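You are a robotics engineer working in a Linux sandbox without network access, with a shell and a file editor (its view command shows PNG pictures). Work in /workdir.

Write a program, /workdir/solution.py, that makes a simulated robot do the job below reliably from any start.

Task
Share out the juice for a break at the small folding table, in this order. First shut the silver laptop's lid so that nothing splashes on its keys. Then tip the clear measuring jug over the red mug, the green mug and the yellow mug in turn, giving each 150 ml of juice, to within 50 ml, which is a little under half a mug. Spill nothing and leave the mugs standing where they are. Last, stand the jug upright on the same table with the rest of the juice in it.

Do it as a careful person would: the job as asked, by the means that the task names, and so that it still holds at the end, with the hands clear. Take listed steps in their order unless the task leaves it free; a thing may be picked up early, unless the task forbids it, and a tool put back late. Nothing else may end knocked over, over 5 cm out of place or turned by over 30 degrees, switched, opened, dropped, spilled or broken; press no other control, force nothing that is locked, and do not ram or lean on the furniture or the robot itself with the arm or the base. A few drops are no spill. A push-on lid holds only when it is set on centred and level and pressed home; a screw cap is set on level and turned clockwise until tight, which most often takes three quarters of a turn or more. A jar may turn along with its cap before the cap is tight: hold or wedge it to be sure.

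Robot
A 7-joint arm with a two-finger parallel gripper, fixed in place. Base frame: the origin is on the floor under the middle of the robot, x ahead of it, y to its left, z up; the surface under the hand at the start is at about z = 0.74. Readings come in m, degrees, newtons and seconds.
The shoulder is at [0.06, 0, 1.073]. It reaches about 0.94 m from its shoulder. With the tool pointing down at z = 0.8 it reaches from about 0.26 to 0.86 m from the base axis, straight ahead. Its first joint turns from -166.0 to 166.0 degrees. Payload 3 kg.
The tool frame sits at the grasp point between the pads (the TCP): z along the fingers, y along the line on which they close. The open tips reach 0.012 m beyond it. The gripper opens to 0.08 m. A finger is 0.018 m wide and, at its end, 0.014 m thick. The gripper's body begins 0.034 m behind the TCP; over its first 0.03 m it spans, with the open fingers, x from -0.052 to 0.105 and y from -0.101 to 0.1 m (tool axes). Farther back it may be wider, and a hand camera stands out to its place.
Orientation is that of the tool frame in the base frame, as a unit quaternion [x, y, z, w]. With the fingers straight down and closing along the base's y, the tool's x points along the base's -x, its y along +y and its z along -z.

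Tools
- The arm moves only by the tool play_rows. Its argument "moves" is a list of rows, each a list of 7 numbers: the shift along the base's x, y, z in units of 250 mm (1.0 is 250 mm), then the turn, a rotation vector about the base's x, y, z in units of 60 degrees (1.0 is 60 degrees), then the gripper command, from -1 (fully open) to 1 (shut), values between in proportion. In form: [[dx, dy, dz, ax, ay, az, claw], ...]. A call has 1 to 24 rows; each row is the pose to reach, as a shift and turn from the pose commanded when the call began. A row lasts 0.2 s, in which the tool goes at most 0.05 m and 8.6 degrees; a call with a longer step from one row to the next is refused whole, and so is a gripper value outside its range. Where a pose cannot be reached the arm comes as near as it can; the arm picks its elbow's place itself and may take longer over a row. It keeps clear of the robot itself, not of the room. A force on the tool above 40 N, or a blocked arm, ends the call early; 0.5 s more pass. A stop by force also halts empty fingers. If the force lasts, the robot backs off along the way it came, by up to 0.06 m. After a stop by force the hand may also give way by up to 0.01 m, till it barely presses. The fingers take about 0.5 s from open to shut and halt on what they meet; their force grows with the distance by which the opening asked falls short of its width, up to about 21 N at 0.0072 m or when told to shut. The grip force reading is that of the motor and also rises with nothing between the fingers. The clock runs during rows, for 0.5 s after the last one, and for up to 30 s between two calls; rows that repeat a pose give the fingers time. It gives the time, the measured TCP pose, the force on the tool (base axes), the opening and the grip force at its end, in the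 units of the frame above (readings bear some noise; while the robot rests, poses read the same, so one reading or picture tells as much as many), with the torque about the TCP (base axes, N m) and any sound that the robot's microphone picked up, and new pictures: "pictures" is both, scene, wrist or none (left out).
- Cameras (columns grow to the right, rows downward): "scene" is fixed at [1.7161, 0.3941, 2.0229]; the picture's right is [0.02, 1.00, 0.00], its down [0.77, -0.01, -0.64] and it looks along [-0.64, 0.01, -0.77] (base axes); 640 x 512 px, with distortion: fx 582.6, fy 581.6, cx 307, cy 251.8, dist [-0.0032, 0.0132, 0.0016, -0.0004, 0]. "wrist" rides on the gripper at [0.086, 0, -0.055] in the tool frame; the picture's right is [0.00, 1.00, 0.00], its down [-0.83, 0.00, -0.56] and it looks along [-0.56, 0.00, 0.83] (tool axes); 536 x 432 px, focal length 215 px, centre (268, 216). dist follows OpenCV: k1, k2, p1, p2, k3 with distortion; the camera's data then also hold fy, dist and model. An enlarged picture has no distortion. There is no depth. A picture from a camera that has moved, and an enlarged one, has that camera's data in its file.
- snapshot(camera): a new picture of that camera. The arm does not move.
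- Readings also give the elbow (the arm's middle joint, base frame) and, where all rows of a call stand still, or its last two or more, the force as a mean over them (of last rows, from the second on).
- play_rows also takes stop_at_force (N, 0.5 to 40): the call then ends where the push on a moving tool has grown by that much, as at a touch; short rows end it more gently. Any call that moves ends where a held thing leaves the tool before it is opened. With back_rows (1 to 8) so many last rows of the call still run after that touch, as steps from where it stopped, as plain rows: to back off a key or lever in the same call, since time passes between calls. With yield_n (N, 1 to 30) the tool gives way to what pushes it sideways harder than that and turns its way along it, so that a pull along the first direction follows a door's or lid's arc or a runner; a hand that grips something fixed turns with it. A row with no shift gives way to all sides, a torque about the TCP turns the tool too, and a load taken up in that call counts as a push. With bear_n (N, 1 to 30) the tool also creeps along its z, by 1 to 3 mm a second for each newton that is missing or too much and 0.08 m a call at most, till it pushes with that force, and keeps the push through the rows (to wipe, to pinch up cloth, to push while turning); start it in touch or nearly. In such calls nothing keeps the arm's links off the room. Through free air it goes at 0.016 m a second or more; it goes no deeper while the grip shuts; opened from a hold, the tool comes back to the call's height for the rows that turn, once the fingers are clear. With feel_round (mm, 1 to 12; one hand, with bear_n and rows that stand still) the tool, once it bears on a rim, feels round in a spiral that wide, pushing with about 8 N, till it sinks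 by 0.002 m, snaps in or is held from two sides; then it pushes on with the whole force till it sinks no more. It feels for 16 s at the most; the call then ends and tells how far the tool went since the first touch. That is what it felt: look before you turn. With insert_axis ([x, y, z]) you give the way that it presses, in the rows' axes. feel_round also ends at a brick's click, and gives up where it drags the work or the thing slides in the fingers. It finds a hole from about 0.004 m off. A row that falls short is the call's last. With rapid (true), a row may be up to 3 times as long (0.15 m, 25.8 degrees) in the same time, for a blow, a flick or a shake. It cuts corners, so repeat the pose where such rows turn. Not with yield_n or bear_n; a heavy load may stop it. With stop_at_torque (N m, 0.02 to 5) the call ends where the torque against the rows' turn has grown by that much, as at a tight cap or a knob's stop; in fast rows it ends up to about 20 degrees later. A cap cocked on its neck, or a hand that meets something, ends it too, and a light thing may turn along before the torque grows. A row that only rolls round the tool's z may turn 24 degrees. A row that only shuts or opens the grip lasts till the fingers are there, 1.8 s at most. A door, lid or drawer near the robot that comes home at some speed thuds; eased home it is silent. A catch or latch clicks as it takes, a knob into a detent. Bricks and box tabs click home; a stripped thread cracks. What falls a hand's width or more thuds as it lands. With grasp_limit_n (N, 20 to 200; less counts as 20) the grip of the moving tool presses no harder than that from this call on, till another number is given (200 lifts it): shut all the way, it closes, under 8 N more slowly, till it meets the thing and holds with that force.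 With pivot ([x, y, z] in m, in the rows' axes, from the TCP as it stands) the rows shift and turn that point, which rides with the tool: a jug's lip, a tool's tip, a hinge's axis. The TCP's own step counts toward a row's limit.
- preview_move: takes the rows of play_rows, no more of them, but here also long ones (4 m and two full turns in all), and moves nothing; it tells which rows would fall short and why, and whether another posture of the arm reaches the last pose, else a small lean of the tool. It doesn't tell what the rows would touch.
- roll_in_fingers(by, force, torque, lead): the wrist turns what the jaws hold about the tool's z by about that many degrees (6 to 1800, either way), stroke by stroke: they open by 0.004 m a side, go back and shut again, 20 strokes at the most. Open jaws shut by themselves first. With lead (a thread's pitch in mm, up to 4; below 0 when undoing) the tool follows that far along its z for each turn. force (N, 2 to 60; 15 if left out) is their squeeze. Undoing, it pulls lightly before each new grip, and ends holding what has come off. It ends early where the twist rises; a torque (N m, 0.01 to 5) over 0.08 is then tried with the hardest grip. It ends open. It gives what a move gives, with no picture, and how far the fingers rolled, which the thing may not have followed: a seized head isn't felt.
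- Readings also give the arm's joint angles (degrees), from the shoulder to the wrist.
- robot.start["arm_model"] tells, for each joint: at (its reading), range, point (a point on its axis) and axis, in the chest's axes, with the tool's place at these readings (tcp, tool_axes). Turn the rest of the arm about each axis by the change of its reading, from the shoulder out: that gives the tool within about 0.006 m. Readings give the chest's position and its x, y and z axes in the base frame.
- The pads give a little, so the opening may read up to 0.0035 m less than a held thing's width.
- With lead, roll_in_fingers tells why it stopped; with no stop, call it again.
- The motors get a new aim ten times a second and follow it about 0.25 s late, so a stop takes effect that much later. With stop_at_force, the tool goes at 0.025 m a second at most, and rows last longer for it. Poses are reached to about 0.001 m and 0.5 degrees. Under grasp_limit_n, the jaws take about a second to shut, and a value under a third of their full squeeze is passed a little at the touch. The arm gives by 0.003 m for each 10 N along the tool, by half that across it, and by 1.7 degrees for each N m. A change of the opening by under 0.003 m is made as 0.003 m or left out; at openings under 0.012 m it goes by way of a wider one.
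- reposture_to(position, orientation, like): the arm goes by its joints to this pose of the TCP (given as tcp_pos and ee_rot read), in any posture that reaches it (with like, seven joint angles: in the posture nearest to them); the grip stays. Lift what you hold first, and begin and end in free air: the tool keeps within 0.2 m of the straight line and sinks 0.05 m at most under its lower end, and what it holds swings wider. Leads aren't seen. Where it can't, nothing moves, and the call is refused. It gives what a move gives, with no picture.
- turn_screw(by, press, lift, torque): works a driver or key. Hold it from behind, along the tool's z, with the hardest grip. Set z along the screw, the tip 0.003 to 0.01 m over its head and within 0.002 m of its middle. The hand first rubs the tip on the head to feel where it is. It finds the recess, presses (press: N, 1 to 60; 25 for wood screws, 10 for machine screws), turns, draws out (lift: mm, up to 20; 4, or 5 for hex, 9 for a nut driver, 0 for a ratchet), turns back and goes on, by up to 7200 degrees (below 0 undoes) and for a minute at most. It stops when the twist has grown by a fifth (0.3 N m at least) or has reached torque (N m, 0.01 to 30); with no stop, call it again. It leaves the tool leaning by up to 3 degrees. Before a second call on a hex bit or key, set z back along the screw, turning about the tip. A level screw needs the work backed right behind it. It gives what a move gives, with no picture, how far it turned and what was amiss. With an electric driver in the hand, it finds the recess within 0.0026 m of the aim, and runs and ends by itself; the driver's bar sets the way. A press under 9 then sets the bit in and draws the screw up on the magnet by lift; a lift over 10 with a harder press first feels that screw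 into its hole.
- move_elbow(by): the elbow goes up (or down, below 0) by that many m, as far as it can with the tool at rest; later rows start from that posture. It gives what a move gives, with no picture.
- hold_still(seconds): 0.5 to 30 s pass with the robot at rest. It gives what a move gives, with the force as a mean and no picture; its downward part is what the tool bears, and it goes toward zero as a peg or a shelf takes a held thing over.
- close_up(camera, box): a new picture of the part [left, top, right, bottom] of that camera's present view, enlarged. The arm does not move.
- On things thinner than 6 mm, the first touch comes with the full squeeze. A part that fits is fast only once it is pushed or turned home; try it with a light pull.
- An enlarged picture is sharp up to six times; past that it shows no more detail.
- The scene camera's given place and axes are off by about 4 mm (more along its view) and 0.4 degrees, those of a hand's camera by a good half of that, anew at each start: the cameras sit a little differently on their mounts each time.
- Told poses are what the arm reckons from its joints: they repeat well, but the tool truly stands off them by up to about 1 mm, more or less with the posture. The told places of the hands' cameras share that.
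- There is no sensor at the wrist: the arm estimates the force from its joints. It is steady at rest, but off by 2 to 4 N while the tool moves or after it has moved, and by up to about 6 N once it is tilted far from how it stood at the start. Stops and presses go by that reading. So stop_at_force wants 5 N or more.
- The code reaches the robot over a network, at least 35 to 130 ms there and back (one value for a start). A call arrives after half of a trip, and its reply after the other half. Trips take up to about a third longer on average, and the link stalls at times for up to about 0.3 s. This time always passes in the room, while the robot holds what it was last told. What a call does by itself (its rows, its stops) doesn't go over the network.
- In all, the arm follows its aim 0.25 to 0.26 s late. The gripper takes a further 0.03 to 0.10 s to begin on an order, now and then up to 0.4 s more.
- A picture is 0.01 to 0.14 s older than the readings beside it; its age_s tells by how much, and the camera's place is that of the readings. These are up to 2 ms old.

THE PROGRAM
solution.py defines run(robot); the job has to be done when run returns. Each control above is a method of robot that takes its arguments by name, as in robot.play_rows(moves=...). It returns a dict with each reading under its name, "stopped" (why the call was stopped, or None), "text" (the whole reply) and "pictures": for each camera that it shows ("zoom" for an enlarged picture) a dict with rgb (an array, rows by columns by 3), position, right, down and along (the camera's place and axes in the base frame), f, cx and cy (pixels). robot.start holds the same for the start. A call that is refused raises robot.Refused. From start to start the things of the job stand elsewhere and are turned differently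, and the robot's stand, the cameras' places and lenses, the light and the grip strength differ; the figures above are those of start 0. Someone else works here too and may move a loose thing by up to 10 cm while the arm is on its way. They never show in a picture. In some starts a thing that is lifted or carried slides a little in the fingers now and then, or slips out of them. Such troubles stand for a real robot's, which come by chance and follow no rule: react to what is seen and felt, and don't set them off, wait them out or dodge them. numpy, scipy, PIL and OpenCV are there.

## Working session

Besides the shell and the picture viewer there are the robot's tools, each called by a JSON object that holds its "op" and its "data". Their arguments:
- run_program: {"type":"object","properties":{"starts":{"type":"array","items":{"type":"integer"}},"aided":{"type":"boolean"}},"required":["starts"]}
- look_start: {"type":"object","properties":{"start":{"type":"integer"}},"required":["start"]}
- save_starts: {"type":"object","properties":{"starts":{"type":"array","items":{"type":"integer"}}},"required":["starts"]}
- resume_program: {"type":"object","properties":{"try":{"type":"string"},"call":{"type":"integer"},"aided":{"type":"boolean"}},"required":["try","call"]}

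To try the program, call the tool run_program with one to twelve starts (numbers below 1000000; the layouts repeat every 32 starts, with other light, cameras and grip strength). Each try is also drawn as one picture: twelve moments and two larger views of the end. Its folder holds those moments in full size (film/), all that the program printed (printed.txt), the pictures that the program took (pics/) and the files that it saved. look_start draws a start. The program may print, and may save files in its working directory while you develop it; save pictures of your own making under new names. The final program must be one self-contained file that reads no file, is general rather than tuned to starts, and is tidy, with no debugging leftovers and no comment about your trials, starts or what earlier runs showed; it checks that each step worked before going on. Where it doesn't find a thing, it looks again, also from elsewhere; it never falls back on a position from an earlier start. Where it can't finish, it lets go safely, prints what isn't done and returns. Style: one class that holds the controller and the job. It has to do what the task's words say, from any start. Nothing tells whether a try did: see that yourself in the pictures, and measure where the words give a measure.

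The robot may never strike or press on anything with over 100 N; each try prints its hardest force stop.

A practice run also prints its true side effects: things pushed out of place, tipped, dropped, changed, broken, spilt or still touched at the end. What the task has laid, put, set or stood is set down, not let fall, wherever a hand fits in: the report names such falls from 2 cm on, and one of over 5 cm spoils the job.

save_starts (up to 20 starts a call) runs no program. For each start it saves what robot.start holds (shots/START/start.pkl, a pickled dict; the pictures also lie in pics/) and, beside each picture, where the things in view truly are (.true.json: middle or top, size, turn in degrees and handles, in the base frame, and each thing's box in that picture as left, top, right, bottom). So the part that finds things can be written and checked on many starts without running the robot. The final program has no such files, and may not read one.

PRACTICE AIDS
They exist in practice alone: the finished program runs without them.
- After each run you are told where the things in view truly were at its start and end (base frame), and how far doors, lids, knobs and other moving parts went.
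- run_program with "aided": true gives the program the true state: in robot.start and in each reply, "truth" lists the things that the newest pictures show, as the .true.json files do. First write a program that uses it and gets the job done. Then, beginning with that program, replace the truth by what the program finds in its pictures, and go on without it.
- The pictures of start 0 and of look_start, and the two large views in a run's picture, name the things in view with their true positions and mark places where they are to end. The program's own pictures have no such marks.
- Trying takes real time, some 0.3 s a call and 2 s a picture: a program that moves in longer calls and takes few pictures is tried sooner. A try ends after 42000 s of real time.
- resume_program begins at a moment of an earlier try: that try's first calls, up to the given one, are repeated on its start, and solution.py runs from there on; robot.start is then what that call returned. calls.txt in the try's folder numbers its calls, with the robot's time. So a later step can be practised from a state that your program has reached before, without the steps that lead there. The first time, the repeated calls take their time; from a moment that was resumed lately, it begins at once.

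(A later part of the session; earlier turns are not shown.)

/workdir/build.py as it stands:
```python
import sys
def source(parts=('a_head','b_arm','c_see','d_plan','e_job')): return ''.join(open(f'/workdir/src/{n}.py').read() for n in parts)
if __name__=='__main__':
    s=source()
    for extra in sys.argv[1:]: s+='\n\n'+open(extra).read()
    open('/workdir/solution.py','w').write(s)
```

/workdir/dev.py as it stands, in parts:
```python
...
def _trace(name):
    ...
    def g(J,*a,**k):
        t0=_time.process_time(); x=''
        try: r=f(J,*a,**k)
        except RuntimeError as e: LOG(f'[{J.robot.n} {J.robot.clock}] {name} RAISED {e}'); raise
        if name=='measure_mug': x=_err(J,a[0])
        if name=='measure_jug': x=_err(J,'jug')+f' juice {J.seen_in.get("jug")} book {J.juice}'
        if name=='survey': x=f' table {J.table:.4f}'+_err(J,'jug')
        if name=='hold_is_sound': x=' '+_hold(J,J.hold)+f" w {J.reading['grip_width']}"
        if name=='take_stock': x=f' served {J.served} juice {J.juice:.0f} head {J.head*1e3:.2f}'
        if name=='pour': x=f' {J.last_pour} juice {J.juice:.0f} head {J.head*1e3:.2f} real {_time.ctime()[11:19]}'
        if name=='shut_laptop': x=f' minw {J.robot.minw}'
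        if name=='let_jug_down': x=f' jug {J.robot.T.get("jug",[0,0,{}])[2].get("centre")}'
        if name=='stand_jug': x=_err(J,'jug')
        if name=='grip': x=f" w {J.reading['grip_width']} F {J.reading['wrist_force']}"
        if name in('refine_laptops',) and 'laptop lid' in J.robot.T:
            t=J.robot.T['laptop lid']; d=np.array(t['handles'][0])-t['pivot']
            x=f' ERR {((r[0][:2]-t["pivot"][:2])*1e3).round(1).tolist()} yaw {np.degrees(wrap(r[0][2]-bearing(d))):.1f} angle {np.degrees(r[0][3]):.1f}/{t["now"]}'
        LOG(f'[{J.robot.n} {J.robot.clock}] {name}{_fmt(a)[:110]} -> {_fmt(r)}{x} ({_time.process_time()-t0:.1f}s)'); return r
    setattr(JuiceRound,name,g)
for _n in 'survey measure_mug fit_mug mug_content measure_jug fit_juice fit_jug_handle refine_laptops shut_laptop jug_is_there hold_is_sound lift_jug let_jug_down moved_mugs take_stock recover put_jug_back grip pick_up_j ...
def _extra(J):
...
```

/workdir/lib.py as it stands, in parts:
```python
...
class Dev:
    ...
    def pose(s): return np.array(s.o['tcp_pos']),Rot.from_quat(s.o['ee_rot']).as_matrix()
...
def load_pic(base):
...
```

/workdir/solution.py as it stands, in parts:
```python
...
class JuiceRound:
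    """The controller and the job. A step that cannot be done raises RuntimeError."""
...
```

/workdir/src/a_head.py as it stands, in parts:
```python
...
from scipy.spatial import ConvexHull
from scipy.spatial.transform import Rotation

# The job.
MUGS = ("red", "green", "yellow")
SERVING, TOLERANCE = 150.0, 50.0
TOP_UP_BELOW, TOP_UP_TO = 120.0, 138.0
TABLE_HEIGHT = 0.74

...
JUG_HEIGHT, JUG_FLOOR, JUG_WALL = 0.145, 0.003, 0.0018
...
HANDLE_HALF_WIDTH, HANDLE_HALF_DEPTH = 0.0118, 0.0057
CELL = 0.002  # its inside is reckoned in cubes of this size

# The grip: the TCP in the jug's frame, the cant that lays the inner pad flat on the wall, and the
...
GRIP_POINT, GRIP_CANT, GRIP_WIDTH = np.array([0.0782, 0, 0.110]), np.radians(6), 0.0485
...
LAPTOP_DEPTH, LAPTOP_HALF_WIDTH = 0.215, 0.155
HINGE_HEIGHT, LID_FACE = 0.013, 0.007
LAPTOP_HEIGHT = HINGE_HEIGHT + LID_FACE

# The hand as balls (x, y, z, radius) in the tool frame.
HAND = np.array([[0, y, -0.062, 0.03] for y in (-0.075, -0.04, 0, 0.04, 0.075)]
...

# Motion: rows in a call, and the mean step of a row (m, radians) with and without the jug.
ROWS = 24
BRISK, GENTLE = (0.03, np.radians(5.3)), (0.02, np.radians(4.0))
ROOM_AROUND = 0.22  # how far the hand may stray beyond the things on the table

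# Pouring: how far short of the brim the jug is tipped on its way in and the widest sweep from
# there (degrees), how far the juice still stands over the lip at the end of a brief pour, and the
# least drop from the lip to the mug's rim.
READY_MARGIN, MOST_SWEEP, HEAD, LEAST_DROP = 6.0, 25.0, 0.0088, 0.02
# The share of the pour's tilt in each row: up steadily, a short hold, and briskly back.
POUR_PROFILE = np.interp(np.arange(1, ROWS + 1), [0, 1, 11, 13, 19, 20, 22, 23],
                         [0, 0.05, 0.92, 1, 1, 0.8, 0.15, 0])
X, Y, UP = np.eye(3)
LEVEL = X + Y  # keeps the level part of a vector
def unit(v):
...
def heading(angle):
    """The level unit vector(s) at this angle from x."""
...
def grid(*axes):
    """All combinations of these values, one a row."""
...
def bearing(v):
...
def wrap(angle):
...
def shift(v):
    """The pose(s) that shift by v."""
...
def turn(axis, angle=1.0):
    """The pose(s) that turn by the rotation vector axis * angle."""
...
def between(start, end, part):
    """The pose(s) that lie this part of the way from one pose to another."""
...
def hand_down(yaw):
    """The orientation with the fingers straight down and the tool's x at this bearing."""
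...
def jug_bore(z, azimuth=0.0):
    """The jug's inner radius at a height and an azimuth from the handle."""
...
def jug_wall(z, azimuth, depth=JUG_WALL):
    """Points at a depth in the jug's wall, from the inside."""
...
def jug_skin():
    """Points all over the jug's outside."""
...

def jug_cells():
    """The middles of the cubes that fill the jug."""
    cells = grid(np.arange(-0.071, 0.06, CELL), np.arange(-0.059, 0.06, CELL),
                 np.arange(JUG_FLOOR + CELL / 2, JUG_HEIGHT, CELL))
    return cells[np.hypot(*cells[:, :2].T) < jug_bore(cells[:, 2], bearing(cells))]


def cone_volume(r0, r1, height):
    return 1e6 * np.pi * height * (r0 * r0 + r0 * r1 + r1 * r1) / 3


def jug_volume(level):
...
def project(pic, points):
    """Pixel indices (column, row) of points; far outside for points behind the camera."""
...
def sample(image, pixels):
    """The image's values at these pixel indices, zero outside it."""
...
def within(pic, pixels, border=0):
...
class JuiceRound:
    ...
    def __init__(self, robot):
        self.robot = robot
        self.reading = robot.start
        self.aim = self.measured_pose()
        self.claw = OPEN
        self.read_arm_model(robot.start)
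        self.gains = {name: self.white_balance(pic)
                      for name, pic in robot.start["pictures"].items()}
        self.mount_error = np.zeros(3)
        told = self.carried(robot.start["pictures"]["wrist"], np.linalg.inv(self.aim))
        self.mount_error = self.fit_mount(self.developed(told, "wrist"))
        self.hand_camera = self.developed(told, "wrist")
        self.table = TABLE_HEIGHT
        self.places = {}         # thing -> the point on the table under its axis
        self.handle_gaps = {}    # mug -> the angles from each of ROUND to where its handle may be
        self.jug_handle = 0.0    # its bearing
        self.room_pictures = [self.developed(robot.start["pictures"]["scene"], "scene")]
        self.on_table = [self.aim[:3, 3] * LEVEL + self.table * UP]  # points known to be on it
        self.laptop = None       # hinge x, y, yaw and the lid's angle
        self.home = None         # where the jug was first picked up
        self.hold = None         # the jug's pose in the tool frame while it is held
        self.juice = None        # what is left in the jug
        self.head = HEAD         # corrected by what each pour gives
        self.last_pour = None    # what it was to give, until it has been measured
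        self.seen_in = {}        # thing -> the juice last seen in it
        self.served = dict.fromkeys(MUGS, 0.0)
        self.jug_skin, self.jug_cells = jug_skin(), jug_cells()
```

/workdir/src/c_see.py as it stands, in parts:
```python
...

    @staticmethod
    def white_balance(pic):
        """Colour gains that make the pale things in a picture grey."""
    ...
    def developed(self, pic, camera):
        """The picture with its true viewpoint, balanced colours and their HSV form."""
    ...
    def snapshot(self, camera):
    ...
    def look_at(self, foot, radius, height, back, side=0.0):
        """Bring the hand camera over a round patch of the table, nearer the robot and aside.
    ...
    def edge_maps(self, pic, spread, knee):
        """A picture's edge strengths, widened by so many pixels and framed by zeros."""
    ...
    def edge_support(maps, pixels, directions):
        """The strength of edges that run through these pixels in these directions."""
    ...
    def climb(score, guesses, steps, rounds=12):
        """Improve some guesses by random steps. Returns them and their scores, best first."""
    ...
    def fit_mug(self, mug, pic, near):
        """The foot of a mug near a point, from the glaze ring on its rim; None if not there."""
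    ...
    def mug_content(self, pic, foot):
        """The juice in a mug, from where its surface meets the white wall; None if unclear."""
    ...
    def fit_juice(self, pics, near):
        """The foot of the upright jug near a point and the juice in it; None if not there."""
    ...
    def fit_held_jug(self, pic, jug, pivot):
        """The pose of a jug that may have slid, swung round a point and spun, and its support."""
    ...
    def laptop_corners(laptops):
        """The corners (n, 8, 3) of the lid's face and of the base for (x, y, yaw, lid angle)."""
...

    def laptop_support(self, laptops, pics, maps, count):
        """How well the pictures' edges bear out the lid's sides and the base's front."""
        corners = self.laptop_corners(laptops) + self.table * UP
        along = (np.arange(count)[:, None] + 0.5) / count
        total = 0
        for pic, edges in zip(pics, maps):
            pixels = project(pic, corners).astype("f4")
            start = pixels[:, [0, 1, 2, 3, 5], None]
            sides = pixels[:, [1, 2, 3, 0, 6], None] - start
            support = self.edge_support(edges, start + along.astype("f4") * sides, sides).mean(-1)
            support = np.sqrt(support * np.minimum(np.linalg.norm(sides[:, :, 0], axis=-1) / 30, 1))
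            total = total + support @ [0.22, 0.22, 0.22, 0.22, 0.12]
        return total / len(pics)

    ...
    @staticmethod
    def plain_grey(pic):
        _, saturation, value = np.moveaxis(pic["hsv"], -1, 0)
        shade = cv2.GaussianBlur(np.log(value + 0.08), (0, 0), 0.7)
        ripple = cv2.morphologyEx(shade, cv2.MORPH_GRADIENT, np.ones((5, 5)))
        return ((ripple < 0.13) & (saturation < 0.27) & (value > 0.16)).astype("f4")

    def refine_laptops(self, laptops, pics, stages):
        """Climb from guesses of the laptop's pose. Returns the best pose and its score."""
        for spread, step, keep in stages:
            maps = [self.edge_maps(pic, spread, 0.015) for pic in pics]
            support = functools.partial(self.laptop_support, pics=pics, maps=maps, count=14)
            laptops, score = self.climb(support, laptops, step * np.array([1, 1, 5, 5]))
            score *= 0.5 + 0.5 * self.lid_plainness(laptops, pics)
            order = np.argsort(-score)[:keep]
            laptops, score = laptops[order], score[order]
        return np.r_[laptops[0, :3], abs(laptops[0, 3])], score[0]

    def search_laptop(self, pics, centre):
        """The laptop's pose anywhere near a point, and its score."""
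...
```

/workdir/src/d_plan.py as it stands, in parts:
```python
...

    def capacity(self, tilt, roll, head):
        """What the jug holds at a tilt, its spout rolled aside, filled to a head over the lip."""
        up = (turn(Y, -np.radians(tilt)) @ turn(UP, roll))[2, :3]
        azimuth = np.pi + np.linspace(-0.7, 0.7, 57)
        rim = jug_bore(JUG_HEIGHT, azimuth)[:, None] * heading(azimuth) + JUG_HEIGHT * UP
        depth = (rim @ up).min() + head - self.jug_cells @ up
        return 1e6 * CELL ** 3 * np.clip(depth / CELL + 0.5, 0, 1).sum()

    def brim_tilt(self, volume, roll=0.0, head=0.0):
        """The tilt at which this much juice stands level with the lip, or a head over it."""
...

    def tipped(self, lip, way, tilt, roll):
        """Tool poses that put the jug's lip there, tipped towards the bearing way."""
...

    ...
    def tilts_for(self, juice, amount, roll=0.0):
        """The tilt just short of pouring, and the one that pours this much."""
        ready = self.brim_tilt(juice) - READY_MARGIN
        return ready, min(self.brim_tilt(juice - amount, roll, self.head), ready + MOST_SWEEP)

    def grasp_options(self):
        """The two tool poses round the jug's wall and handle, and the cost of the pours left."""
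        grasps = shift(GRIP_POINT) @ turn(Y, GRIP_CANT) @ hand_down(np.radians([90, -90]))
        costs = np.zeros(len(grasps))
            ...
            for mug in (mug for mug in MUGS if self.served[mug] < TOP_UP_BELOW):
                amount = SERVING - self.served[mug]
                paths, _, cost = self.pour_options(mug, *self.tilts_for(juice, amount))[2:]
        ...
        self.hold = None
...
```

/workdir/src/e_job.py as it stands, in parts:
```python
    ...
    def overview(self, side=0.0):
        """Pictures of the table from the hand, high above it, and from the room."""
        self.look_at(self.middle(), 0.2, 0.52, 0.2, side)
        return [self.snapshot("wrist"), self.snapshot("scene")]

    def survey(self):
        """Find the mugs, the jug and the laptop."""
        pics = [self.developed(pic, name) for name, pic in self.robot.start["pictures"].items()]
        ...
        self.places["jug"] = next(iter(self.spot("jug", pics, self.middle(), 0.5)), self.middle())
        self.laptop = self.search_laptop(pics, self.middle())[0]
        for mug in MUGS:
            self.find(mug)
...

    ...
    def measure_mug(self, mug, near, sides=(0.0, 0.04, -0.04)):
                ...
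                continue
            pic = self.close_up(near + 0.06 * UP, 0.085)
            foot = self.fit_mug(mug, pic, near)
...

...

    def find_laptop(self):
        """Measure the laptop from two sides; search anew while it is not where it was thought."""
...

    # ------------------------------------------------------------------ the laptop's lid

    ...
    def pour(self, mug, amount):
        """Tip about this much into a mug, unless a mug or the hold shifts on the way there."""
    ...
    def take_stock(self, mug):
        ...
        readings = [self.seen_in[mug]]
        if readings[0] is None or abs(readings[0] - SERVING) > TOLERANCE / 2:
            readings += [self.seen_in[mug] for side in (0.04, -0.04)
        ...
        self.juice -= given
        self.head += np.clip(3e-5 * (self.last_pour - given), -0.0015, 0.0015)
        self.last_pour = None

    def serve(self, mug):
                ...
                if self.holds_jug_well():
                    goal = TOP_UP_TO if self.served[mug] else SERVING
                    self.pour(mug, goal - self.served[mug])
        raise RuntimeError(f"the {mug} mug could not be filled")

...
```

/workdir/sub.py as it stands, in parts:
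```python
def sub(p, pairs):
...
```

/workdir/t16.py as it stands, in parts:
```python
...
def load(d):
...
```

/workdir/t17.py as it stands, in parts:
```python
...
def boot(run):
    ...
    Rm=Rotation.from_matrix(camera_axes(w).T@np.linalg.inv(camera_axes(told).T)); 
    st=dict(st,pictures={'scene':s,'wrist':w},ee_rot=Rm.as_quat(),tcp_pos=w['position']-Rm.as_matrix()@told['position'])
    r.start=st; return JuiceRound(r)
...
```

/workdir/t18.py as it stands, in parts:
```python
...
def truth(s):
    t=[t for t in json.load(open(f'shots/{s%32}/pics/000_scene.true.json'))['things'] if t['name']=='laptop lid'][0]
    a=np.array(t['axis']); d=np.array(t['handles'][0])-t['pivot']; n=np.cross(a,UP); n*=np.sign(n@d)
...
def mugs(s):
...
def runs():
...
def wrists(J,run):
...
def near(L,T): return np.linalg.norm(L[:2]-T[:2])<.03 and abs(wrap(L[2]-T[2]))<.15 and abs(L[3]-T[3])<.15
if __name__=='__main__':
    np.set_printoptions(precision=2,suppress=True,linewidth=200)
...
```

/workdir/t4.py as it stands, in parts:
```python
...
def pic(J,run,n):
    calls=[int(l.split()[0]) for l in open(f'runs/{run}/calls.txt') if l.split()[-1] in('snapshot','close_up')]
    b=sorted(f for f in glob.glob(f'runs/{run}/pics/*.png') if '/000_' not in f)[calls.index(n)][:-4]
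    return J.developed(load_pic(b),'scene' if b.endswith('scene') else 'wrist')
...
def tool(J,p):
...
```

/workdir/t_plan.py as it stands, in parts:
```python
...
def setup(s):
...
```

```bash
cd /workdir && cat > t19.py <<'EOF'
from t18 import *
def replay(run,upto=10**6):
    s=int(run.split('start')[1]); J=boot(run); M=mugs(s)
    T=json.load(open(f'shots/{s%32}/pics/000_scene.true.json'))['things']; names=iter(MUGS); F={}
    for t in T:
        if t['name']=='mug': F[next(names)]=np.r_[t['centre'][:2],.74]-.019*heading(np.radians(t['yaw']))
    calls=[l.split() for l in open(f'runs/{run}/calls.txt')]; calls=[c for c in calls if c[-1] in('snapshot','close_up')]
    files=sorted(f[:-4] for f in glob.glob(f'runs/{run}/pics/*.png') if '/000_' not in f)
    hold=None; pair=[]
    for c,f in zip(calls,files):
        n=int(c[0])
        if n<30 or n>upto or f.endswith('scene'): continue
        p=J.developed(load_pic(f),'wrist')
        if f.endswith('zoom'):
            z=lambda h:p['position']+p['along']*((.74+h-p['position'][2])/p['along'][2])
            got=False
            for m,foot in F.items():
                if within(p,project(p,foot+.06*UP),40) and np.linalg.norm(project(p,foot+.06*UP)-np.array(p['rgb'].shape[1::-1])/2)<90:
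                    ft=J.fit_mug(m,p,foot)
                    if ft is not None: print(n,c[1],m,J.mug_content(p,ft),'dz',round((ft[2]-.74)*1e3,1)); got=True; pair=[]
            if not got:
                h,w=p['rgb'].shape[:2]; ray=p['along']+(w/2-p['cx'])/p['f']*p['right']+(h/2-p['cy'])/p['f']*p['down']; near=p['position']+ray*(.82-p['position'][2])/ray[2]; near[2]=.74
                pair=pair[-2:]+[p]; r=J.fit_juice(pair,near); hold=None
                if len(pair)>1 and r: print(n,c[1],'JUG',round(r[1])); jug=r[0]
            continue
        pair=[]; tl=tool(J,p)
        if hold is None:
            if tl[2,3]>.74+.135: continue
            G=shift(GRIP_POINT)@turn(Y,GRIP_CANT)@hand_down(np.radians([90,-90])); fits=[J.fit_held_jug(p,tl@np.linalg.inv(g),GRIP_POINT) for g in G]
            hold=np.linalg.inv(G[np.argmax([x[1] for x in fits])])
        before=np.linalg.inv(hold)[:3,3]; j,sup=J.fit_held_jug(p,tl@hold,before)
        if sup<.45: print(n,'lost'); continue
        seen=np.linalg.inv(tl)@j; hold=between(hold,seen,.9 if np.linalg.norm(np.linalg.inv(seen)[:3,3]-before)>.003 else .3)
        pitch=lambda h:np.degrees(np.arcsin(np.linalg.inv(h)[0,2]))
        if tl[2,3]>.74+.22 or abs(j[2,0])>.2: print('   ',n,c[1],'tcp',(np.linalg.inv(seen)[:3,3]*1e3).round(1),'pitch seen %.1f kept %.1f'%(pitch(seen),pitch(hold)),'tilt %.1f'%np.degrees(np.arccos(j[2,2])),'%.2f'%sup)
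if __name__=='__main__':
    for a in sys.argv[1:]:
        run,n=a.split(':'); print('==',run); replay(run,int(n))
EOF
python t19.py 019_start265:150 019_start341:135 019_start229:90 019_start97:90; python - <<'EOF'
from t_plan import *
J=setup(0)
for v in (610,460,310): print(v,J.brim_tilt(v),J.tilts_for(v,150),J.tilts_for(v,160)[1]-J.tilts_for(v,150)[1])
EOF
```

```text
== 019_start265
39 58.1 JUG 603
    62 86.6 tcp [ 77.5   0.7 111.3] pitch seen -6.4 kept -6.3 tilt 1.4 0.68
    63 87.1 tcp [ 77.4   1.1 111. ] pitch seen -6.2 kept -6.3 tilt 1.6 0.69
67 90.5 red 0.0 dz 1.6
    68 91.0 tcp [ 77.5   1.9 111.2] pitch seen -5.6 kept -6.1 tilt 0.7 0.64
    71 95.2 tcp [ 78.    0.8 111.3] pitch seen -6.0 kept -6.0 tilt 0.2 0.63
    73 98.9 tcp [ 77.8   1.9 110.9] pitch seen -5.9 kept -6.0 tilt 38.4 0.65
    78 109.4 tcp [ 77.3   3.5 114.8] pitch seen -4.2 kept -4.4 tilt 2.0 0.71
    82 112.6 tcp [ 77.6   6.  117. ] pitch seen -4.6 kept -4.6 tilt 1.1 0.71
89 124.5 red 109.35686651612836 dz 1.0
92 126.2 red 111.23300313699644 dz 1.0
95 128.2 red 109.35686651612836 dz 0.8
101 134.7 JUG 490
    124 162.7 tcp [ 77.6   0.8 113.3] pitch seen -4.8 kept -4.8 tilt 1.0 0.66
    125 163.2 tcp [ 77.7  -0.3 113.7] pitch seen -4.9 kept -4.9 tilt 0.9 0.65
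129 166.5 red 111.23300313699644 dz 1.9
    130 166.8 tcp [ 77.8   0.4 113.6] pitch seen -4.7 kept -4.8 tilt 0.4 0.67
    133 170.0 tcp [ 77.4   2.3 113.3] pitch seen -3.1 kept -4.3 tilt 1.7 0.62
    135 174.0 tcp [ 77.4   1.2 119.9] pitch seen -2.8 kept -3.0 tilt 42.0 0.68
    140 184.9 tcp [ 77.7   0.6 119.7] pitch seen -3.2 kept -3.0 tilt 0.7 0.62
143 187.1 red 195.14942506456143 dz 1.6
146 188.8 red 196.1184603746755 dz 2.0
149 191.5 red 194.18073853245326 dz 1.7
    150 191.8 tcp [ 77.6   0.8 119.5] pitch seen -3.7 kept -3.2 tilt 0.8 0.63
== 019_start341
38 55.0 JUG 588
    61 82.6 tcp [ 78.2   3.4 109.3] pitch seen -5.3 kept -5.4 tilt 0.9 0.70
    62 83.2 tcp [ 78.    3.5 109.3] pitch seen -5.3 kept -5.4 tilt 0.9 0.70
66 85.2 red 0.0 dz -0.8
    67 85.5 tcp [ 77.7   1.8 110.1] pitch seen -5.1 kept -5.3 tilt 0.6 0.68
    70 90.8 tcp [ 77.6   3.7 110.4] pitch seen -4.8 kept -5.1 tilt 1.5 0.62
    72 94.3 tcp [ 77.7   2.8 108.9] pitch seen -5.1 kept -5.1 tilt 39.9 0.60
    77 104.5 tcp [ 78.    6.5 113.9] pitch seen -4.0 kept -4.1 tilt 1.2 0.69
    81 108.3 tcp [ 77.3   7.7 114.4] pitch seen -3.5 kept -3.9 tilt 0.3 0.59
88 119.6 red 179.69225122257876 dz -0.7
91 121.1 red 180.6557136179448 dz -1.1
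94 122.6 red 178.72913660077236 dz -0.6
100 128.7 JUG 404
120 153.9 JUG 402
== 019_start229
38 52.8 JUG 599
    61 80.2 tcp [ 77.8  -0.3 110.7] pitch seen -6.0 kept -5.7 tilt 0.1 0.71
    62 80.8 tcp [ 77.8  -0.2 110.6] pitch seen -6.1 kept -5.8 tilt 0.3 0.69
66 85.6 red 0.0 dz -1.2
    67 85.8 tcp [ 77.8   0.3 111.2] pitch seen -5.9 kept -5.8 tilt 0.7 0.68
    70 88.5 tcp [ 77.8   0.7 110.7] pitch seen -6.0 kept -5.9 tilt 0.3 0.64
    72 91.9 tcp [ 77.4  -0.  110.7] pitch seen -5.6 kept -5.8 tilt 38.3 0.69
    77 102.0 tcp [ 77.8  -0.4 111.2] pitch seen -3.5 kept -5.1 tilt 2.2 0.62
80 104.3 red 123.46138083697724 dz -1.3
83 105.7 red 124.40443200530302 dz -1.1
86 107.9 red 122.51867373831529 dz -0.8
    87 108.0 tcp [ 78.   -0.8 110.9] pitch seen -3.9 kept -4.8 tilt 1.6 0.62
== 019_start97
38 53.9 JUG 610
    61 80.0 tcp [ 77.1  -1.5 112.1] pitch seen -5.3 kept -5.1 tilt 0.6 0.66
    62 80.5 tcp [ 77.   -1.7 112.2] pitch seen -5.3 kept -5.2 tilt 0.6 0.66
66 83.1 red 0.0 dz 0.9
    67 83.3 tcp [ 77.5   0.2 110.6] pitch seen -5.1 kept -5.2 tilt 0.1 0.64
    70 86.0 tcp [ 77.3   0.2 111.2] pitch seen -4.8 kept -5.1 tilt 0.5 0.67
    72 89.6 tcp [ 77.8   0.4 111.3] pitch seen -5.5 kept -5.2 tilt 38.8 0.67
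    77 100.0 tcp [ 77.2   0.2 111.9] pitch seen -3.2 kept -4.6 tilt 2.0 0.67
80 102.3 red 121.57631064653926 dz 0.7
83 103.8 red 119.69261623253341 dz 0.7
86 105.5 red 131.0154294075138 dz 0.4
    87 105.7 tcp [ 77.3  -0.2 113.2] pitch seen -4.0 kept -4.4 tilt 1.0 0.60
610 44.72945033400071 (np.float64(38.72945033400071), np.float64(56.43824075218284)) 0.40338085455987027
460 51.30218081788204 (np.float64(45.30218081788204), np.float64(62.787911566441196)) 0.4568531419674642
310 57.592115342526704 (np.float64(51.592115342526704), np.float64(70.39478819843411)) 0.5925684675310237
```

```bash
cd /workdir && cat > t20.py <<'EOF'
from t_plan import *
J=setup(0)
az=np.pi+np.linspace(-1,1,81); RIM=jug_wall(JUG_HEIGHT,az,0); dl=np.linalg.norm(np.gradient(RIM,axis=0),axis=-1)
def flow(juice,tilts,roll,k,n=1.5,full=True):
    v=juice; hs=[]
    for tilt in np.repeat(tilts,2):
        up=(turn(Y,-np.radians(tilt))@turn(UP,roll))[2,:3]; h=np.sort(J.jug_cells[::7]@up); level=np.interp(v,np.arange(len(h))*7e6*CELL**3,h)
        d=np.maximum(level-RIM@up,0); hs.append(d.max())
        v-=.1e6*k*((d**n*dl).sum() if full else d.max()**n*.02)
    return juice-v,max(hs)
def tilts(juice,amount,head,roll=0):
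    J.head=head; r,p=J.tilts_for(juice,amount,roll); return r+(p-r)*POUR_PROFILE
for full in (True,False):
  for k in (1.0,1.2,1.4,1.6,1.8):
    print(full,k,[round(flow(v,tilts(v,150,.0088),0,k,full=full)[0]) for v in (607,460,310)],'roll',round(flow(607,tilts(607,150,.0088,.24),.24,k,full=full)[0]),'topup',round(flow(490,tilts(493,28,.010),0,k,full=full)[0]), 'head',round(flow(607,tilts(607,150,.0088),0,k,full=full)[1],4))
EOF
python t20.py; grep -l -E "pour\(\w+, [0-9]{2}\.[0-9]+\)" runs/*/log.txt
```

```text
True 1.0 [115, 117, 124] roll 120 topup 48 head 0.0157
True 1.2 [127, 129, 135] roll 132 topup 55 head 0.0152
True 1.4 [137, 138, 144] roll 143 topup 61 head 0.0148
True 1.6 [146, 147, 151] roll 151 topup 66 head 0.0144
True 1.8 [154, 154, 158] roll 159 topup 71 head 0.0141
False 1.0 [86, 90, 98] roll 85 topup 43 head 0.0166
False 1.2 [98, 102, 110] roll 97 topup 49 head 0.0162
False 1.4 [109, 114, 122] roll 109 topup 55 head 0.0159
False 1.6 [120, 124, 132] roll 119 topup 61 head 0.0155
False 1.8 [129, 133, 140] roll 128 topup 66 head 0.0152
runs/011_start0/log.txt
runs/011_start1/log.txt
runs/012_start10/log.txt
runs/016_start10/log.txt
runs/016_start31/log.txt
runs/016_start7/log.txt
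```

```bash
cd /workdir && cp -r src src_019 && python -c "import scipy;print(scipy.__version__);from scipy.stats import qmc" && cat > /tmp/e2.py <<'EOF'
import sys; sys.path.insert(0,'/workdir')
from sub import sub
sub('src/a_head.py', [
("from scipy.spatial.transform import Rotation\n","from scipy.spatial.transform import Rotation\nfrom scipy.stats import qmc\n"),
("""TOP_UP_BELOW, TOP_UP_TO = 120.0, 138.0
""","""POUR_TO, TOP_UP_BELOW = 142.0, 115.0  # a little short: too much cannot be taken back
"""),
("CELL = 0.002  # its inside is reckoned in cubes of this size\n",""),
("ROWS = 24\n","ROWS, ROW_TIME = 24, 0.2\n"),
("# Motion: rows in a call, and the mean step of a row (m, radians) with and without the jug.\n",
 "# Motion: the rows of a call, and the mean step of a row (m, radians) without and with the jug.\n"),
(("# Pouring: how far short","# The share of the pour"),"""# Pouring: how far short of the brim the jug is tipped on its way in and the widest sweep from
# there (degrees), and the least drop from the lip to the mug's rim.
READY_MARGIN, MOST_SWEEP, LEAST_DROP = 6.0, 25.0, 0.02
WEIR = 1.65e6  # ml a second over a metre of rim, times the depth over it to the power of 1.5
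"""),
(("def jug_cells():","def cone_volume("),'''def jug_cells():
    """Points spread evenly through the jug's inside, and the volume that each stands for."""
    low, high, count = np.array([-0.071, -0.059, JUG_FLOOR]), [0.059, 0.059, JUG_HEIGHT], 2 ** 15
    cells = qmc.scale(qmc.Halton(3, scramble=False).random(count), low, high)
    inside = np.hypot(*cells[:, :2].T) < jug_bore(cells[:, 2], bearing(cells))
    return cells[inside], 1e6 * np.prod(high - low) / count


'''),
("""        self.head = HEAD         # corrected by what each pour gives
""","""        self.extra_tilt = 0.0    # makes up for what pours have given too little or too much
"""),
("""        self.jug_skin, self.jug_cells = jug_skin(), jug_cells()
""","""        self.jug_skin = jug_skin()
        self.jug_cells, self.cell_volume = jug_cells()
        self.jug_rim = jug_wall(JUG_HEIGHT, np.pi + np.linspace(-1, 1, 81), 0)  # round the spout
"""),
])
sub('src/d_plan.py', [
(("    def capacity(","    def tipped("),'''    def brim_tilt(self, volume):
        """The tilt at which this much juice stands level with the lip."""
        tilts = np.arange(86.0, 0, -2)
        ups = turn(Y, -np.radians(tilts))[:, 2, :3]
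        held = [self.cell_volume * (self.jug_cells @ up < (self.jug_rim @ up).min()).sum()
                for up in ups]
        return np.interp(volume, held, tilts)

    def outflow(self, juice, tilts, roll):
        """What runs over the rim as the jug, its spout rolled aside, passes through these tilts."""
        lengths = np.linalg.norm(np.gradient(self.jug_rim, axis=0), axis=-1)
        poured = 0.0
        for up in (turn(Y, -np.radians(tilts)) @ turn(UP, roll))[:, 2, :3]:
            wet = int(max(juice - poured, 0) / self.cell_volume)
            level = np.partition(self.jug_cells @ up, wet)[wet]
            poured += ROW_TIME * WEIR * np.maximum(level - self.jug_rim @ up, 0) ** 1.5 @ lengths
        return poured

'''),
(("        ready = self.brim_tilt(juice) - READY_MARGIN","    def grasp_options("),'''        ready = self.brim_tilt(juice) - READY_MARGIN
        sweeps = np.linspace(READY_MARGIN, MOST_SWEEP, 12)
        amounts = [self.outflow(juice, ready + sweep * POUR_PROFILE, roll) for sweep in sweeps]
        return ready, ready + np.interp(amount, amounts, sweeps) + self.extra_tilt

'''),
("amount = SERVING - self.served[mug]","amount = POUR_TO - self.served[mug]"),
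])
sub('src/c_see.py', [
(("    def laptop_support(","    @staticmethod\n    def plain_grey"),'''    def laptop_edges(self, laptops, pics, maps, count=14):
        """How well the pictures bear out each side of the lid and the base's front, (n, 5)."""
        corners = self.laptop_corners(laptops) + self.table * UP
        along = (np.arange(count)[:, None] + 0.5) / count
        total = 0
        for pic, edges in zip(pics, maps):
            pixels = project(pic, corners).astype("f4")
            start = pixels[:, [0, 1, 2, 3, 5], None]
            sides = pixels[:, [1, 2, 3, 0, 6], None] - start
            support = self.edge_support(edges, start + along.astype("f4") * sides, sides).mean(-1)
            long_enough = np.minimum(np.linalg.norm(sides[:, :, 0], axis=-1) / 30, 1)
            total = total + np.sqrt(support * long_enough)
        return total / len(pics)

    def lid_plainness(self, laptops, pics):
        """The share of each lid's face that looks like bare metal, in the pictures that face it."""
        lid = self.laptop_corners(laptops)[:, :4] + self.table * UP
        depth, width = lid[:, 1] - lid[:, 0], lid[:, 3] - lid[:, 0]
        points = lid[:, :1] + grid(*[(0.17, 0.39, 0.61, 0.83)] * 2) @ np.stack([depth, width], 1)
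        shares = [sample(self.plain_grey(pic), project(pic, points)).mean(-1) for pic in pics]
        facing = [(unit(np.cross(depth, width)) * unit(pic["position"] - lid.mean(1))).sum(-1)
                  for pic in pics]
        return np.average(shares, 0, np.maximum(facing, 0.05))

'''),
("""    def plain_grey(pic):
""",'''    def plain_grey(pic):
        """Where a picture is smooth, grey and not dark."""
'''),
(("    def refine_laptops(",None),'''    def refine_laptops(self, laptops, pics, spread, step):
        """Climb from guesses of the laptop's pose. Returns the poses and their scores, best first.

        A lid that lacks one of its sides, or whose face is not plain, scores low.
        """
        maps = [self.edge_maps(pic, spread, 0.015) for pic in pics]
        laptops, score = self.climb(lambda x: self.laptop_edges(x, pics, maps) @ LAPTOP_EDGE_SHARES,
                                    laptops, step * np.array([1, 1, 5, 5]))
        laptops[:, 3] = np.abs(laptops[:, 3])
        weakest = self.laptop_edges(laptops, pics, maps)[:, :4].min(-1)
        score *= np.minimum(weakest / 0.5, 1) * (0.5 + 0.5 * self.lid_plainness(laptops, pics))
        order = np.argsort(-score)
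        return laptops[order], score[order]

    def spot_laptop(self, pics, centre):
        """The likeliest poses of the laptop anywhere near a point, the best first."""
        steps = np.arange(-0.7, 0.7, 0.018)
        middles = grid(centre[0] + steps, centre[1] + steps, [self.table + 0.07])
        middles = middles[np.linalg.norm((middles - self.shoulder)[:, :2], axis=-1) < 1.15]
        plain = np.mean([sample(cv2.blur(self.plain_grey(pic), (15, 15)), project(pic, middles))
                         for pic in pics], 0)
        middles = middles[np.argsort(-plain)[:2000]]
        maps = [self.edge_maps(pic, 4, 0.015) for pic in pics]
        found, scores = [], []
        for yaw, angle in grid(np.radians(np.arange(0, 360, 7.5)), np.radians(range(4, 77, 12))):
            hinges = middles - 0.5 * LAPTOP_DEPTH * np.cos(angle) * heading(yaw)
            laptops = np.c_[hinges[:, :2], np.tile([yaw, angle], (len(hinges), 1))]
            score = self.laptop_edges(laptops, pics, maps, 6) @ LAPTOP_EDGE_SHARES
            best = np.argsort(-score)[:12]
            found.append(laptops[best])
            scores.append(score[best])
        found = np.concatenate(found)
        score = np.concatenate(scores) * (0.5 + 0.5 * self.lid_plainness(found, pics))
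        found = self.refine_laptops(found[np.argsort(-score)[:200]], pics, 2, 0.006)[0]
        found = self.refine_laptops(found[:60], pics, 1, 0.002)[0]
        corners = self.laptop_corners(found)
        alike = np.linalg.norm(corners[:, None] - corners, axis=-1).max(-1) < 0.06
        return found[~np.tril(alike, -1).any(-1)]

'''),
])
sub('src/a_head.py', [
("LAPTOP_HEIGHT = HINGE_HEIGHT + LID_FACE\n","LAPTOP_HEIGHT = HINGE_HEIGHT + LID_FACE\nLAPTOP_EDGE_SHARES = np.array([0.22, 0.22, 0.22, 0.22, 0.12])  # the lid's sides, the base's front\n"),
])
sub('src/e_job.py', [
('"""Find the mugs, the jug and the laptop."""','"""Find the mugs, the jug and the height of the table."""'),
("        self.laptop = self.search_laptop(pics, self.middle())[0]\n",""),
(("    def find_laptop(self):","    # ------------------------------------------------------------------ the laptop's lid"),'''    def measure_laptop(self, guess):
        """Look at the laptop, in about this pose, from two sides. Returns whether it was there."""
        middle, pics = self.laptop_corners(guess[None])[0, 4:].mean(0), []
        for side in (0.1, -0.1):
            self.look_at(middle * LEVEL + self.table * UP, 0.19, 0.42, 0.22, side)
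            pics.append(self.snapshot("wrist"))
        laptops = guess + np.random.default_rng(0).normal(size=(80, 4)) * [0.02, 0.02, 0.1, 0.1]
        for keep, spread, step in ((80, 3, 0.008), (20, 1, 0.002), (5, 0, 0.0007)):
            laptops, score = self.refine_laptops(laptops[:keep], pics, spread, step)
        if score[0] < 0.62:
            return False
        self.laptop = laptops[0]
        self.on_table += list(self.laptop_corners(laptops)[0, 4:])
        return True

    def find_laptop(self):
        """Measure the laptop where it was last seen, else look all over the table for it."""
        if self.laptop is not None and self.measure_laptop(self.laptop):
            return
        for one, other in ((-0.15, 0.15), (0.0, 0.25), (0.0, -0.25)):
            likely = self.spot_laptop(self.overview(one)[:1] + self.overview(other), self.middle())
            if any(self.measure_laptop(guess) for guess in likely[:3]):
                return
        raise RuntimeError("the laptop was not found")

'''),
("self.head += np.clip(3e-5 * (self.last_pour - given), -0.0015, 0.0015)","self.extra_tilt += np.clip(0.015 * (self.last_pour - given), -0.6, 0.6)"),
("""                    goal = TOP_UP_TO if self.served[mug] else SERVING
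                    self.pour(mug, goal - self.served[mug])
""","""                    self.pour(mug, POUR_TO - self.served[mug])
"""),
("abs(readings[0] - SERVING) > TOLERANCE / 2","abs(readings[0] - POUR_TO) > TOLERANCE / 3"),
])
sub('dev.py',[("head {J.head*1e3:.2f}'\n        if name=='pour'","extra {J.extra_tilt:.2f}'\n        if name=='pour'"),("head {J.head*1e3:.2f} real","extra {J.extra_tilt:.2f} real"),
("""        if name in('refine_laptops',) and 'laptop lid' in J.robot.T:
            t=J.robot.T['laptop lid']; d=np.array(t['handles'][0])-t['pivot']
            x=f' ERR {((r[0][:2]-t["pivot"][:2])*1e3).round(1).tolist()} yaw {np.degrees(wrap(r[0][2]-bearing(d))):.1f} angle {np.degrees(r[0][3]):.1f}/{t["now"]}'
""","""        if name=='refine_laptops': x=f' best {r[0][0].round(3)} {r[1][0]:.2f}'
"""),("refine_laptops shut_laptop","refine_laptops measure_laptop shut_laptop")])
EOF
python /tmp/e2.py && python build.py && awk 'length>100{print FNR": "length": "$0}' solution.py; python - <<'EOF'
from t18 import *
J=setup(0); print(len(J.jug_cells)*J.cell_volume, jug_volume(JUG_HEIGHT))
t=time.time()
for v in (607,460,310,170): print(v,round(J.brim_tilt(v),2),[round(J.tilts_for(v,a)[1],2) for a in (15,28,60,142,150)],round(J.tilts_for(v,150,.24)[1],2))
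print((time.time()-t)/24)
import src_019 as _
ns={}; exec(''.join(open(f'src_019/{n}.py').read() for n in ('a_head','b_arm','c_see','d_plan','e_job')),ns); r=R(); r.start=pickle.load(open('shots/0/start.pkl','rb')); O=ns['JuiceRound'](r)
for v in (607,460,310): print('old',v,round(O.brim_tilt(v),2),round(O.tilts_for(v,150)[1],2),round(O.tilts_for(v,150,.24)[1],2))
for run,s in runs():
    J=boot(run); W,S=wrists(J,run); T=truth(s); o=f'{run:14s}'; c=np.r_[np.median(mugs(s),0)[:2],.74]
    for pics in ([W[0],S],[W[0]]):
        t=time.time(); L=J.spot_laptop(pics,c); sc=J.refine_laptops(L[:6],pics,1,.0001)[1]; o+=f' | rank {[i for i,l in enumerate(L) if near(l,T)][:1]} n{len(L)} {sc[:3].round(2)} {time.time()-t:.0f}s'
    for pics,T in ((W[1:3],T),(W[3:5],T*[1,1,1,0]),(W[1:3],T*[1,1,1,0])):
        L=T+np.random.default_rng(0).normal(size=(80, 4)) * [0.02, 0.02, 0.1, 0.1]
        for keep, spread, step in ((80, 3, 0.008), (20, 1, 0.002), (5, 0, 0.0007)): L,x=J.refine_laptops(L[:keep],pics,spread,step)
        o+=f' | {x[0]:.2f} {np.degrees(L[0,3]):.0f}'
    print(o,flush=True)
EOF
```

```text
1.16.1
1271.6826293945312 1266.8994153357494
607 44.87 [np.float64(48.07), np.float64(49.29), np.float64(51.66), np.float64(56.14), np.float64(56.54)] 57.07
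460 51.29 [np.float64(54.21), np.float64(55.41), np.float64(57.66), np.float64(62.27), np.float64(62.69)] 63.31
310 57.59 [np.float64(60.62), np.float64(61.88), np.float64(64.32), np.float64(69.53), np.float64(70.03)] 70.73
170 64.51 [np.float64(67.76), np.float64(69.12), np.float64(71.93), np.float64(78.66), np.float64(79.43)] 80.19
0.015467097361882528
old 607 44.87 56.56 57.38
old 460 51.3 62.79 63.68
old 310 57.59 70.39 71.38
019_start97    | rank [0] n1 [0.74] 3s | rank [0] n3 [0.73 0.67 0.64] 1s | 0.79 38 | 0.80 0 | 0.41 0
019_start64    | rank [0] n1 [0.83] 3s | rank [0] n4 [0.8  0.72 0.64] 1s | 0.77 38 | 0.80 0 | 0.75 37
019_start441   | rank [0] n1 [0.79] 3s | rank [2] n8 [0.79 0.74 0.72] 1s | 0.76 37 | 0.80 0 | 0.74 36
019_start408   | rank [0] n1 [0.76] 3s | rank [1] n7 [0.82 0.66 0.6 ] 2s | 0.74 36 | 0.80 0 | 0.77 38
019_start374   | rank [0] n1 [0.81] 3s | rank [0] n5 [0.78 0.74 0.67] 2s | 0.75 37 | 0.78 0 | 0.74 37
019_start341   | rank [] n10 [0.6  0.57 0.53] 3s | rank [0] n11 [0.76 0.74 0.66] 2s | 0.75 37 | 0.61 37 | 0.74 37
019_start299   | rank [0] n1 [0.77] 3s | rank [0] n2 [0.77 0.66] 2s | 0.79 37 | 0.80 0 | 0.43 0
019_start265   | rank [0] n1 [0.68] 3s | rank [0] n11 [0.77 0.72 0.7 ] 1s | 0.75 38 | 0.80 0 | 0.75 38
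019_start229   | rank [0] n1 [0.76] 3s | rank [1] n10 [0.68 0.65 0.64] 1s | 0.80 38 | 0.80 0 | 0.35 0
019_start196   | rank [0] n1 [0.78] 3s | rank [0] n3 [0.81 0.72 0.64] 1s | 0.79 37 | 0.77 0 | 0.43 0
019_start163   | rank [0] n7 [0.64 0.6  0.59] 3s | rank [4] n5 [0.7  0.65 0.64] 1s | 0.75 37 | 0.80 0 | 0.41 0
019_start130   | rank [0] n1 [0.73] 3s | rank [3] n6 [0.81 0.76 0.66] 1s | 0.77 36 | 0.81 0 | 0.77 36
018_start8     | rank [0] n1 [0.76] 3s | rank [0] n5 [0.81 0.65 0.65] 2s | 0.83 38 | 0.77 0 | 0.61 15
018_start7     | rank [0] n1 [0.81] 3s | rank [0] n9 [0.78 0.77 0.73] 2s | 0.78 36 | 0.81 0 | 0.78 36
018_start19    | rank [0] n1 [0.78] 3s | rank [0] n6 [0.8  0.73 0.64] 2s | 0.78 37 | 0.76 0 | 0.77 37
018_start18    | rank [0] n1 [0.79] 3s | rank [2] n7 [0.79 0.74 0.69] 1s | 0.77 38 | 0.80 0 | 0.76 37
018_start17    | rank [0] n5 [0.7  0.61 0.5 ] 3s | rank [2] n5 [0.8  0.75 0.68] 2s | 0.80 38 | 0.79 0 | 0.78 37
018_start16    | rank [0] n1 [0.79] 3s | rank [0] n8 [0.8  0.68 0.61] 2s | 0.82 36 | 0.81 0 | 0.82 36
018_start15    | rank [0] n1 [0.74] 3s | rank [3] n8 [0.8  0.75 0.65] 2s | 0.76 36 | 0.81 0 | 0.52 0
018_start14    | rank [0] n1 [0.8] 3s | rank [0] n5 [0.81 0.7  0.66] 2s | 0.79 37 | 0.79 0 | 0.48 1
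016_start6     | rank [0] n1 [0.74] 3s | rank [0] n4 [0.67 0.65 0.65] 2s | 0.76 36 | 0.80 0 | 0.75 36
016_start31    | rank [0] n1 [0.73] 3s | rank [3] n8 [0.79 0.75 0.64] 2s | 0.74 36 | 0.81 0 | 0.73 36
016_start28    | rank [0] n1 [0.75] 3s | rank [1] n11 [0.78 0.68 0.65] 2s | 0.75 38 | 0.78 0 | 0.46 0
016_start23    | rank [0] n1 [0.7] 3s | rank [] n5 [0.76 0.7  0.66] 2s | 0.75 36 | 0.77 0 | 0.38 0
016_start20    | rank [0] n1 [0.76] 3s | rank [2] n7 [0.81 0.77 0.72] 2s | 0.77 38 | 0.81 0 | 0.42 0
016_start13    | rank [0] n1 [0.78] 3s | rank [1] n8 [0.73 0.7  0.65] 2s | 0.76 37 | 0.81 0 | 0.44 0
016_start12    | rank [0] n1 [0.75] 3s | rank [0] n4 [0.73 0.62 0.62] 2s | 0.77 37 | 0.79 0 | 0.77 37
```

```bash
cd /workdir && cat > exp3.py <<'EOF'
_pour=JuiceRound.pour
def _short(J,mug,amount):
    return _pour(J,mug,amount if J.served[mug] else {'red':100.,'green':70.,'yellow':102.}[mug])
JuiceRound.pour=_short
EOF
python build.py dev.py exp3.py && python -c "import ast;ast.parse(open('solution.py').read())"
```

```text
(no output)
```

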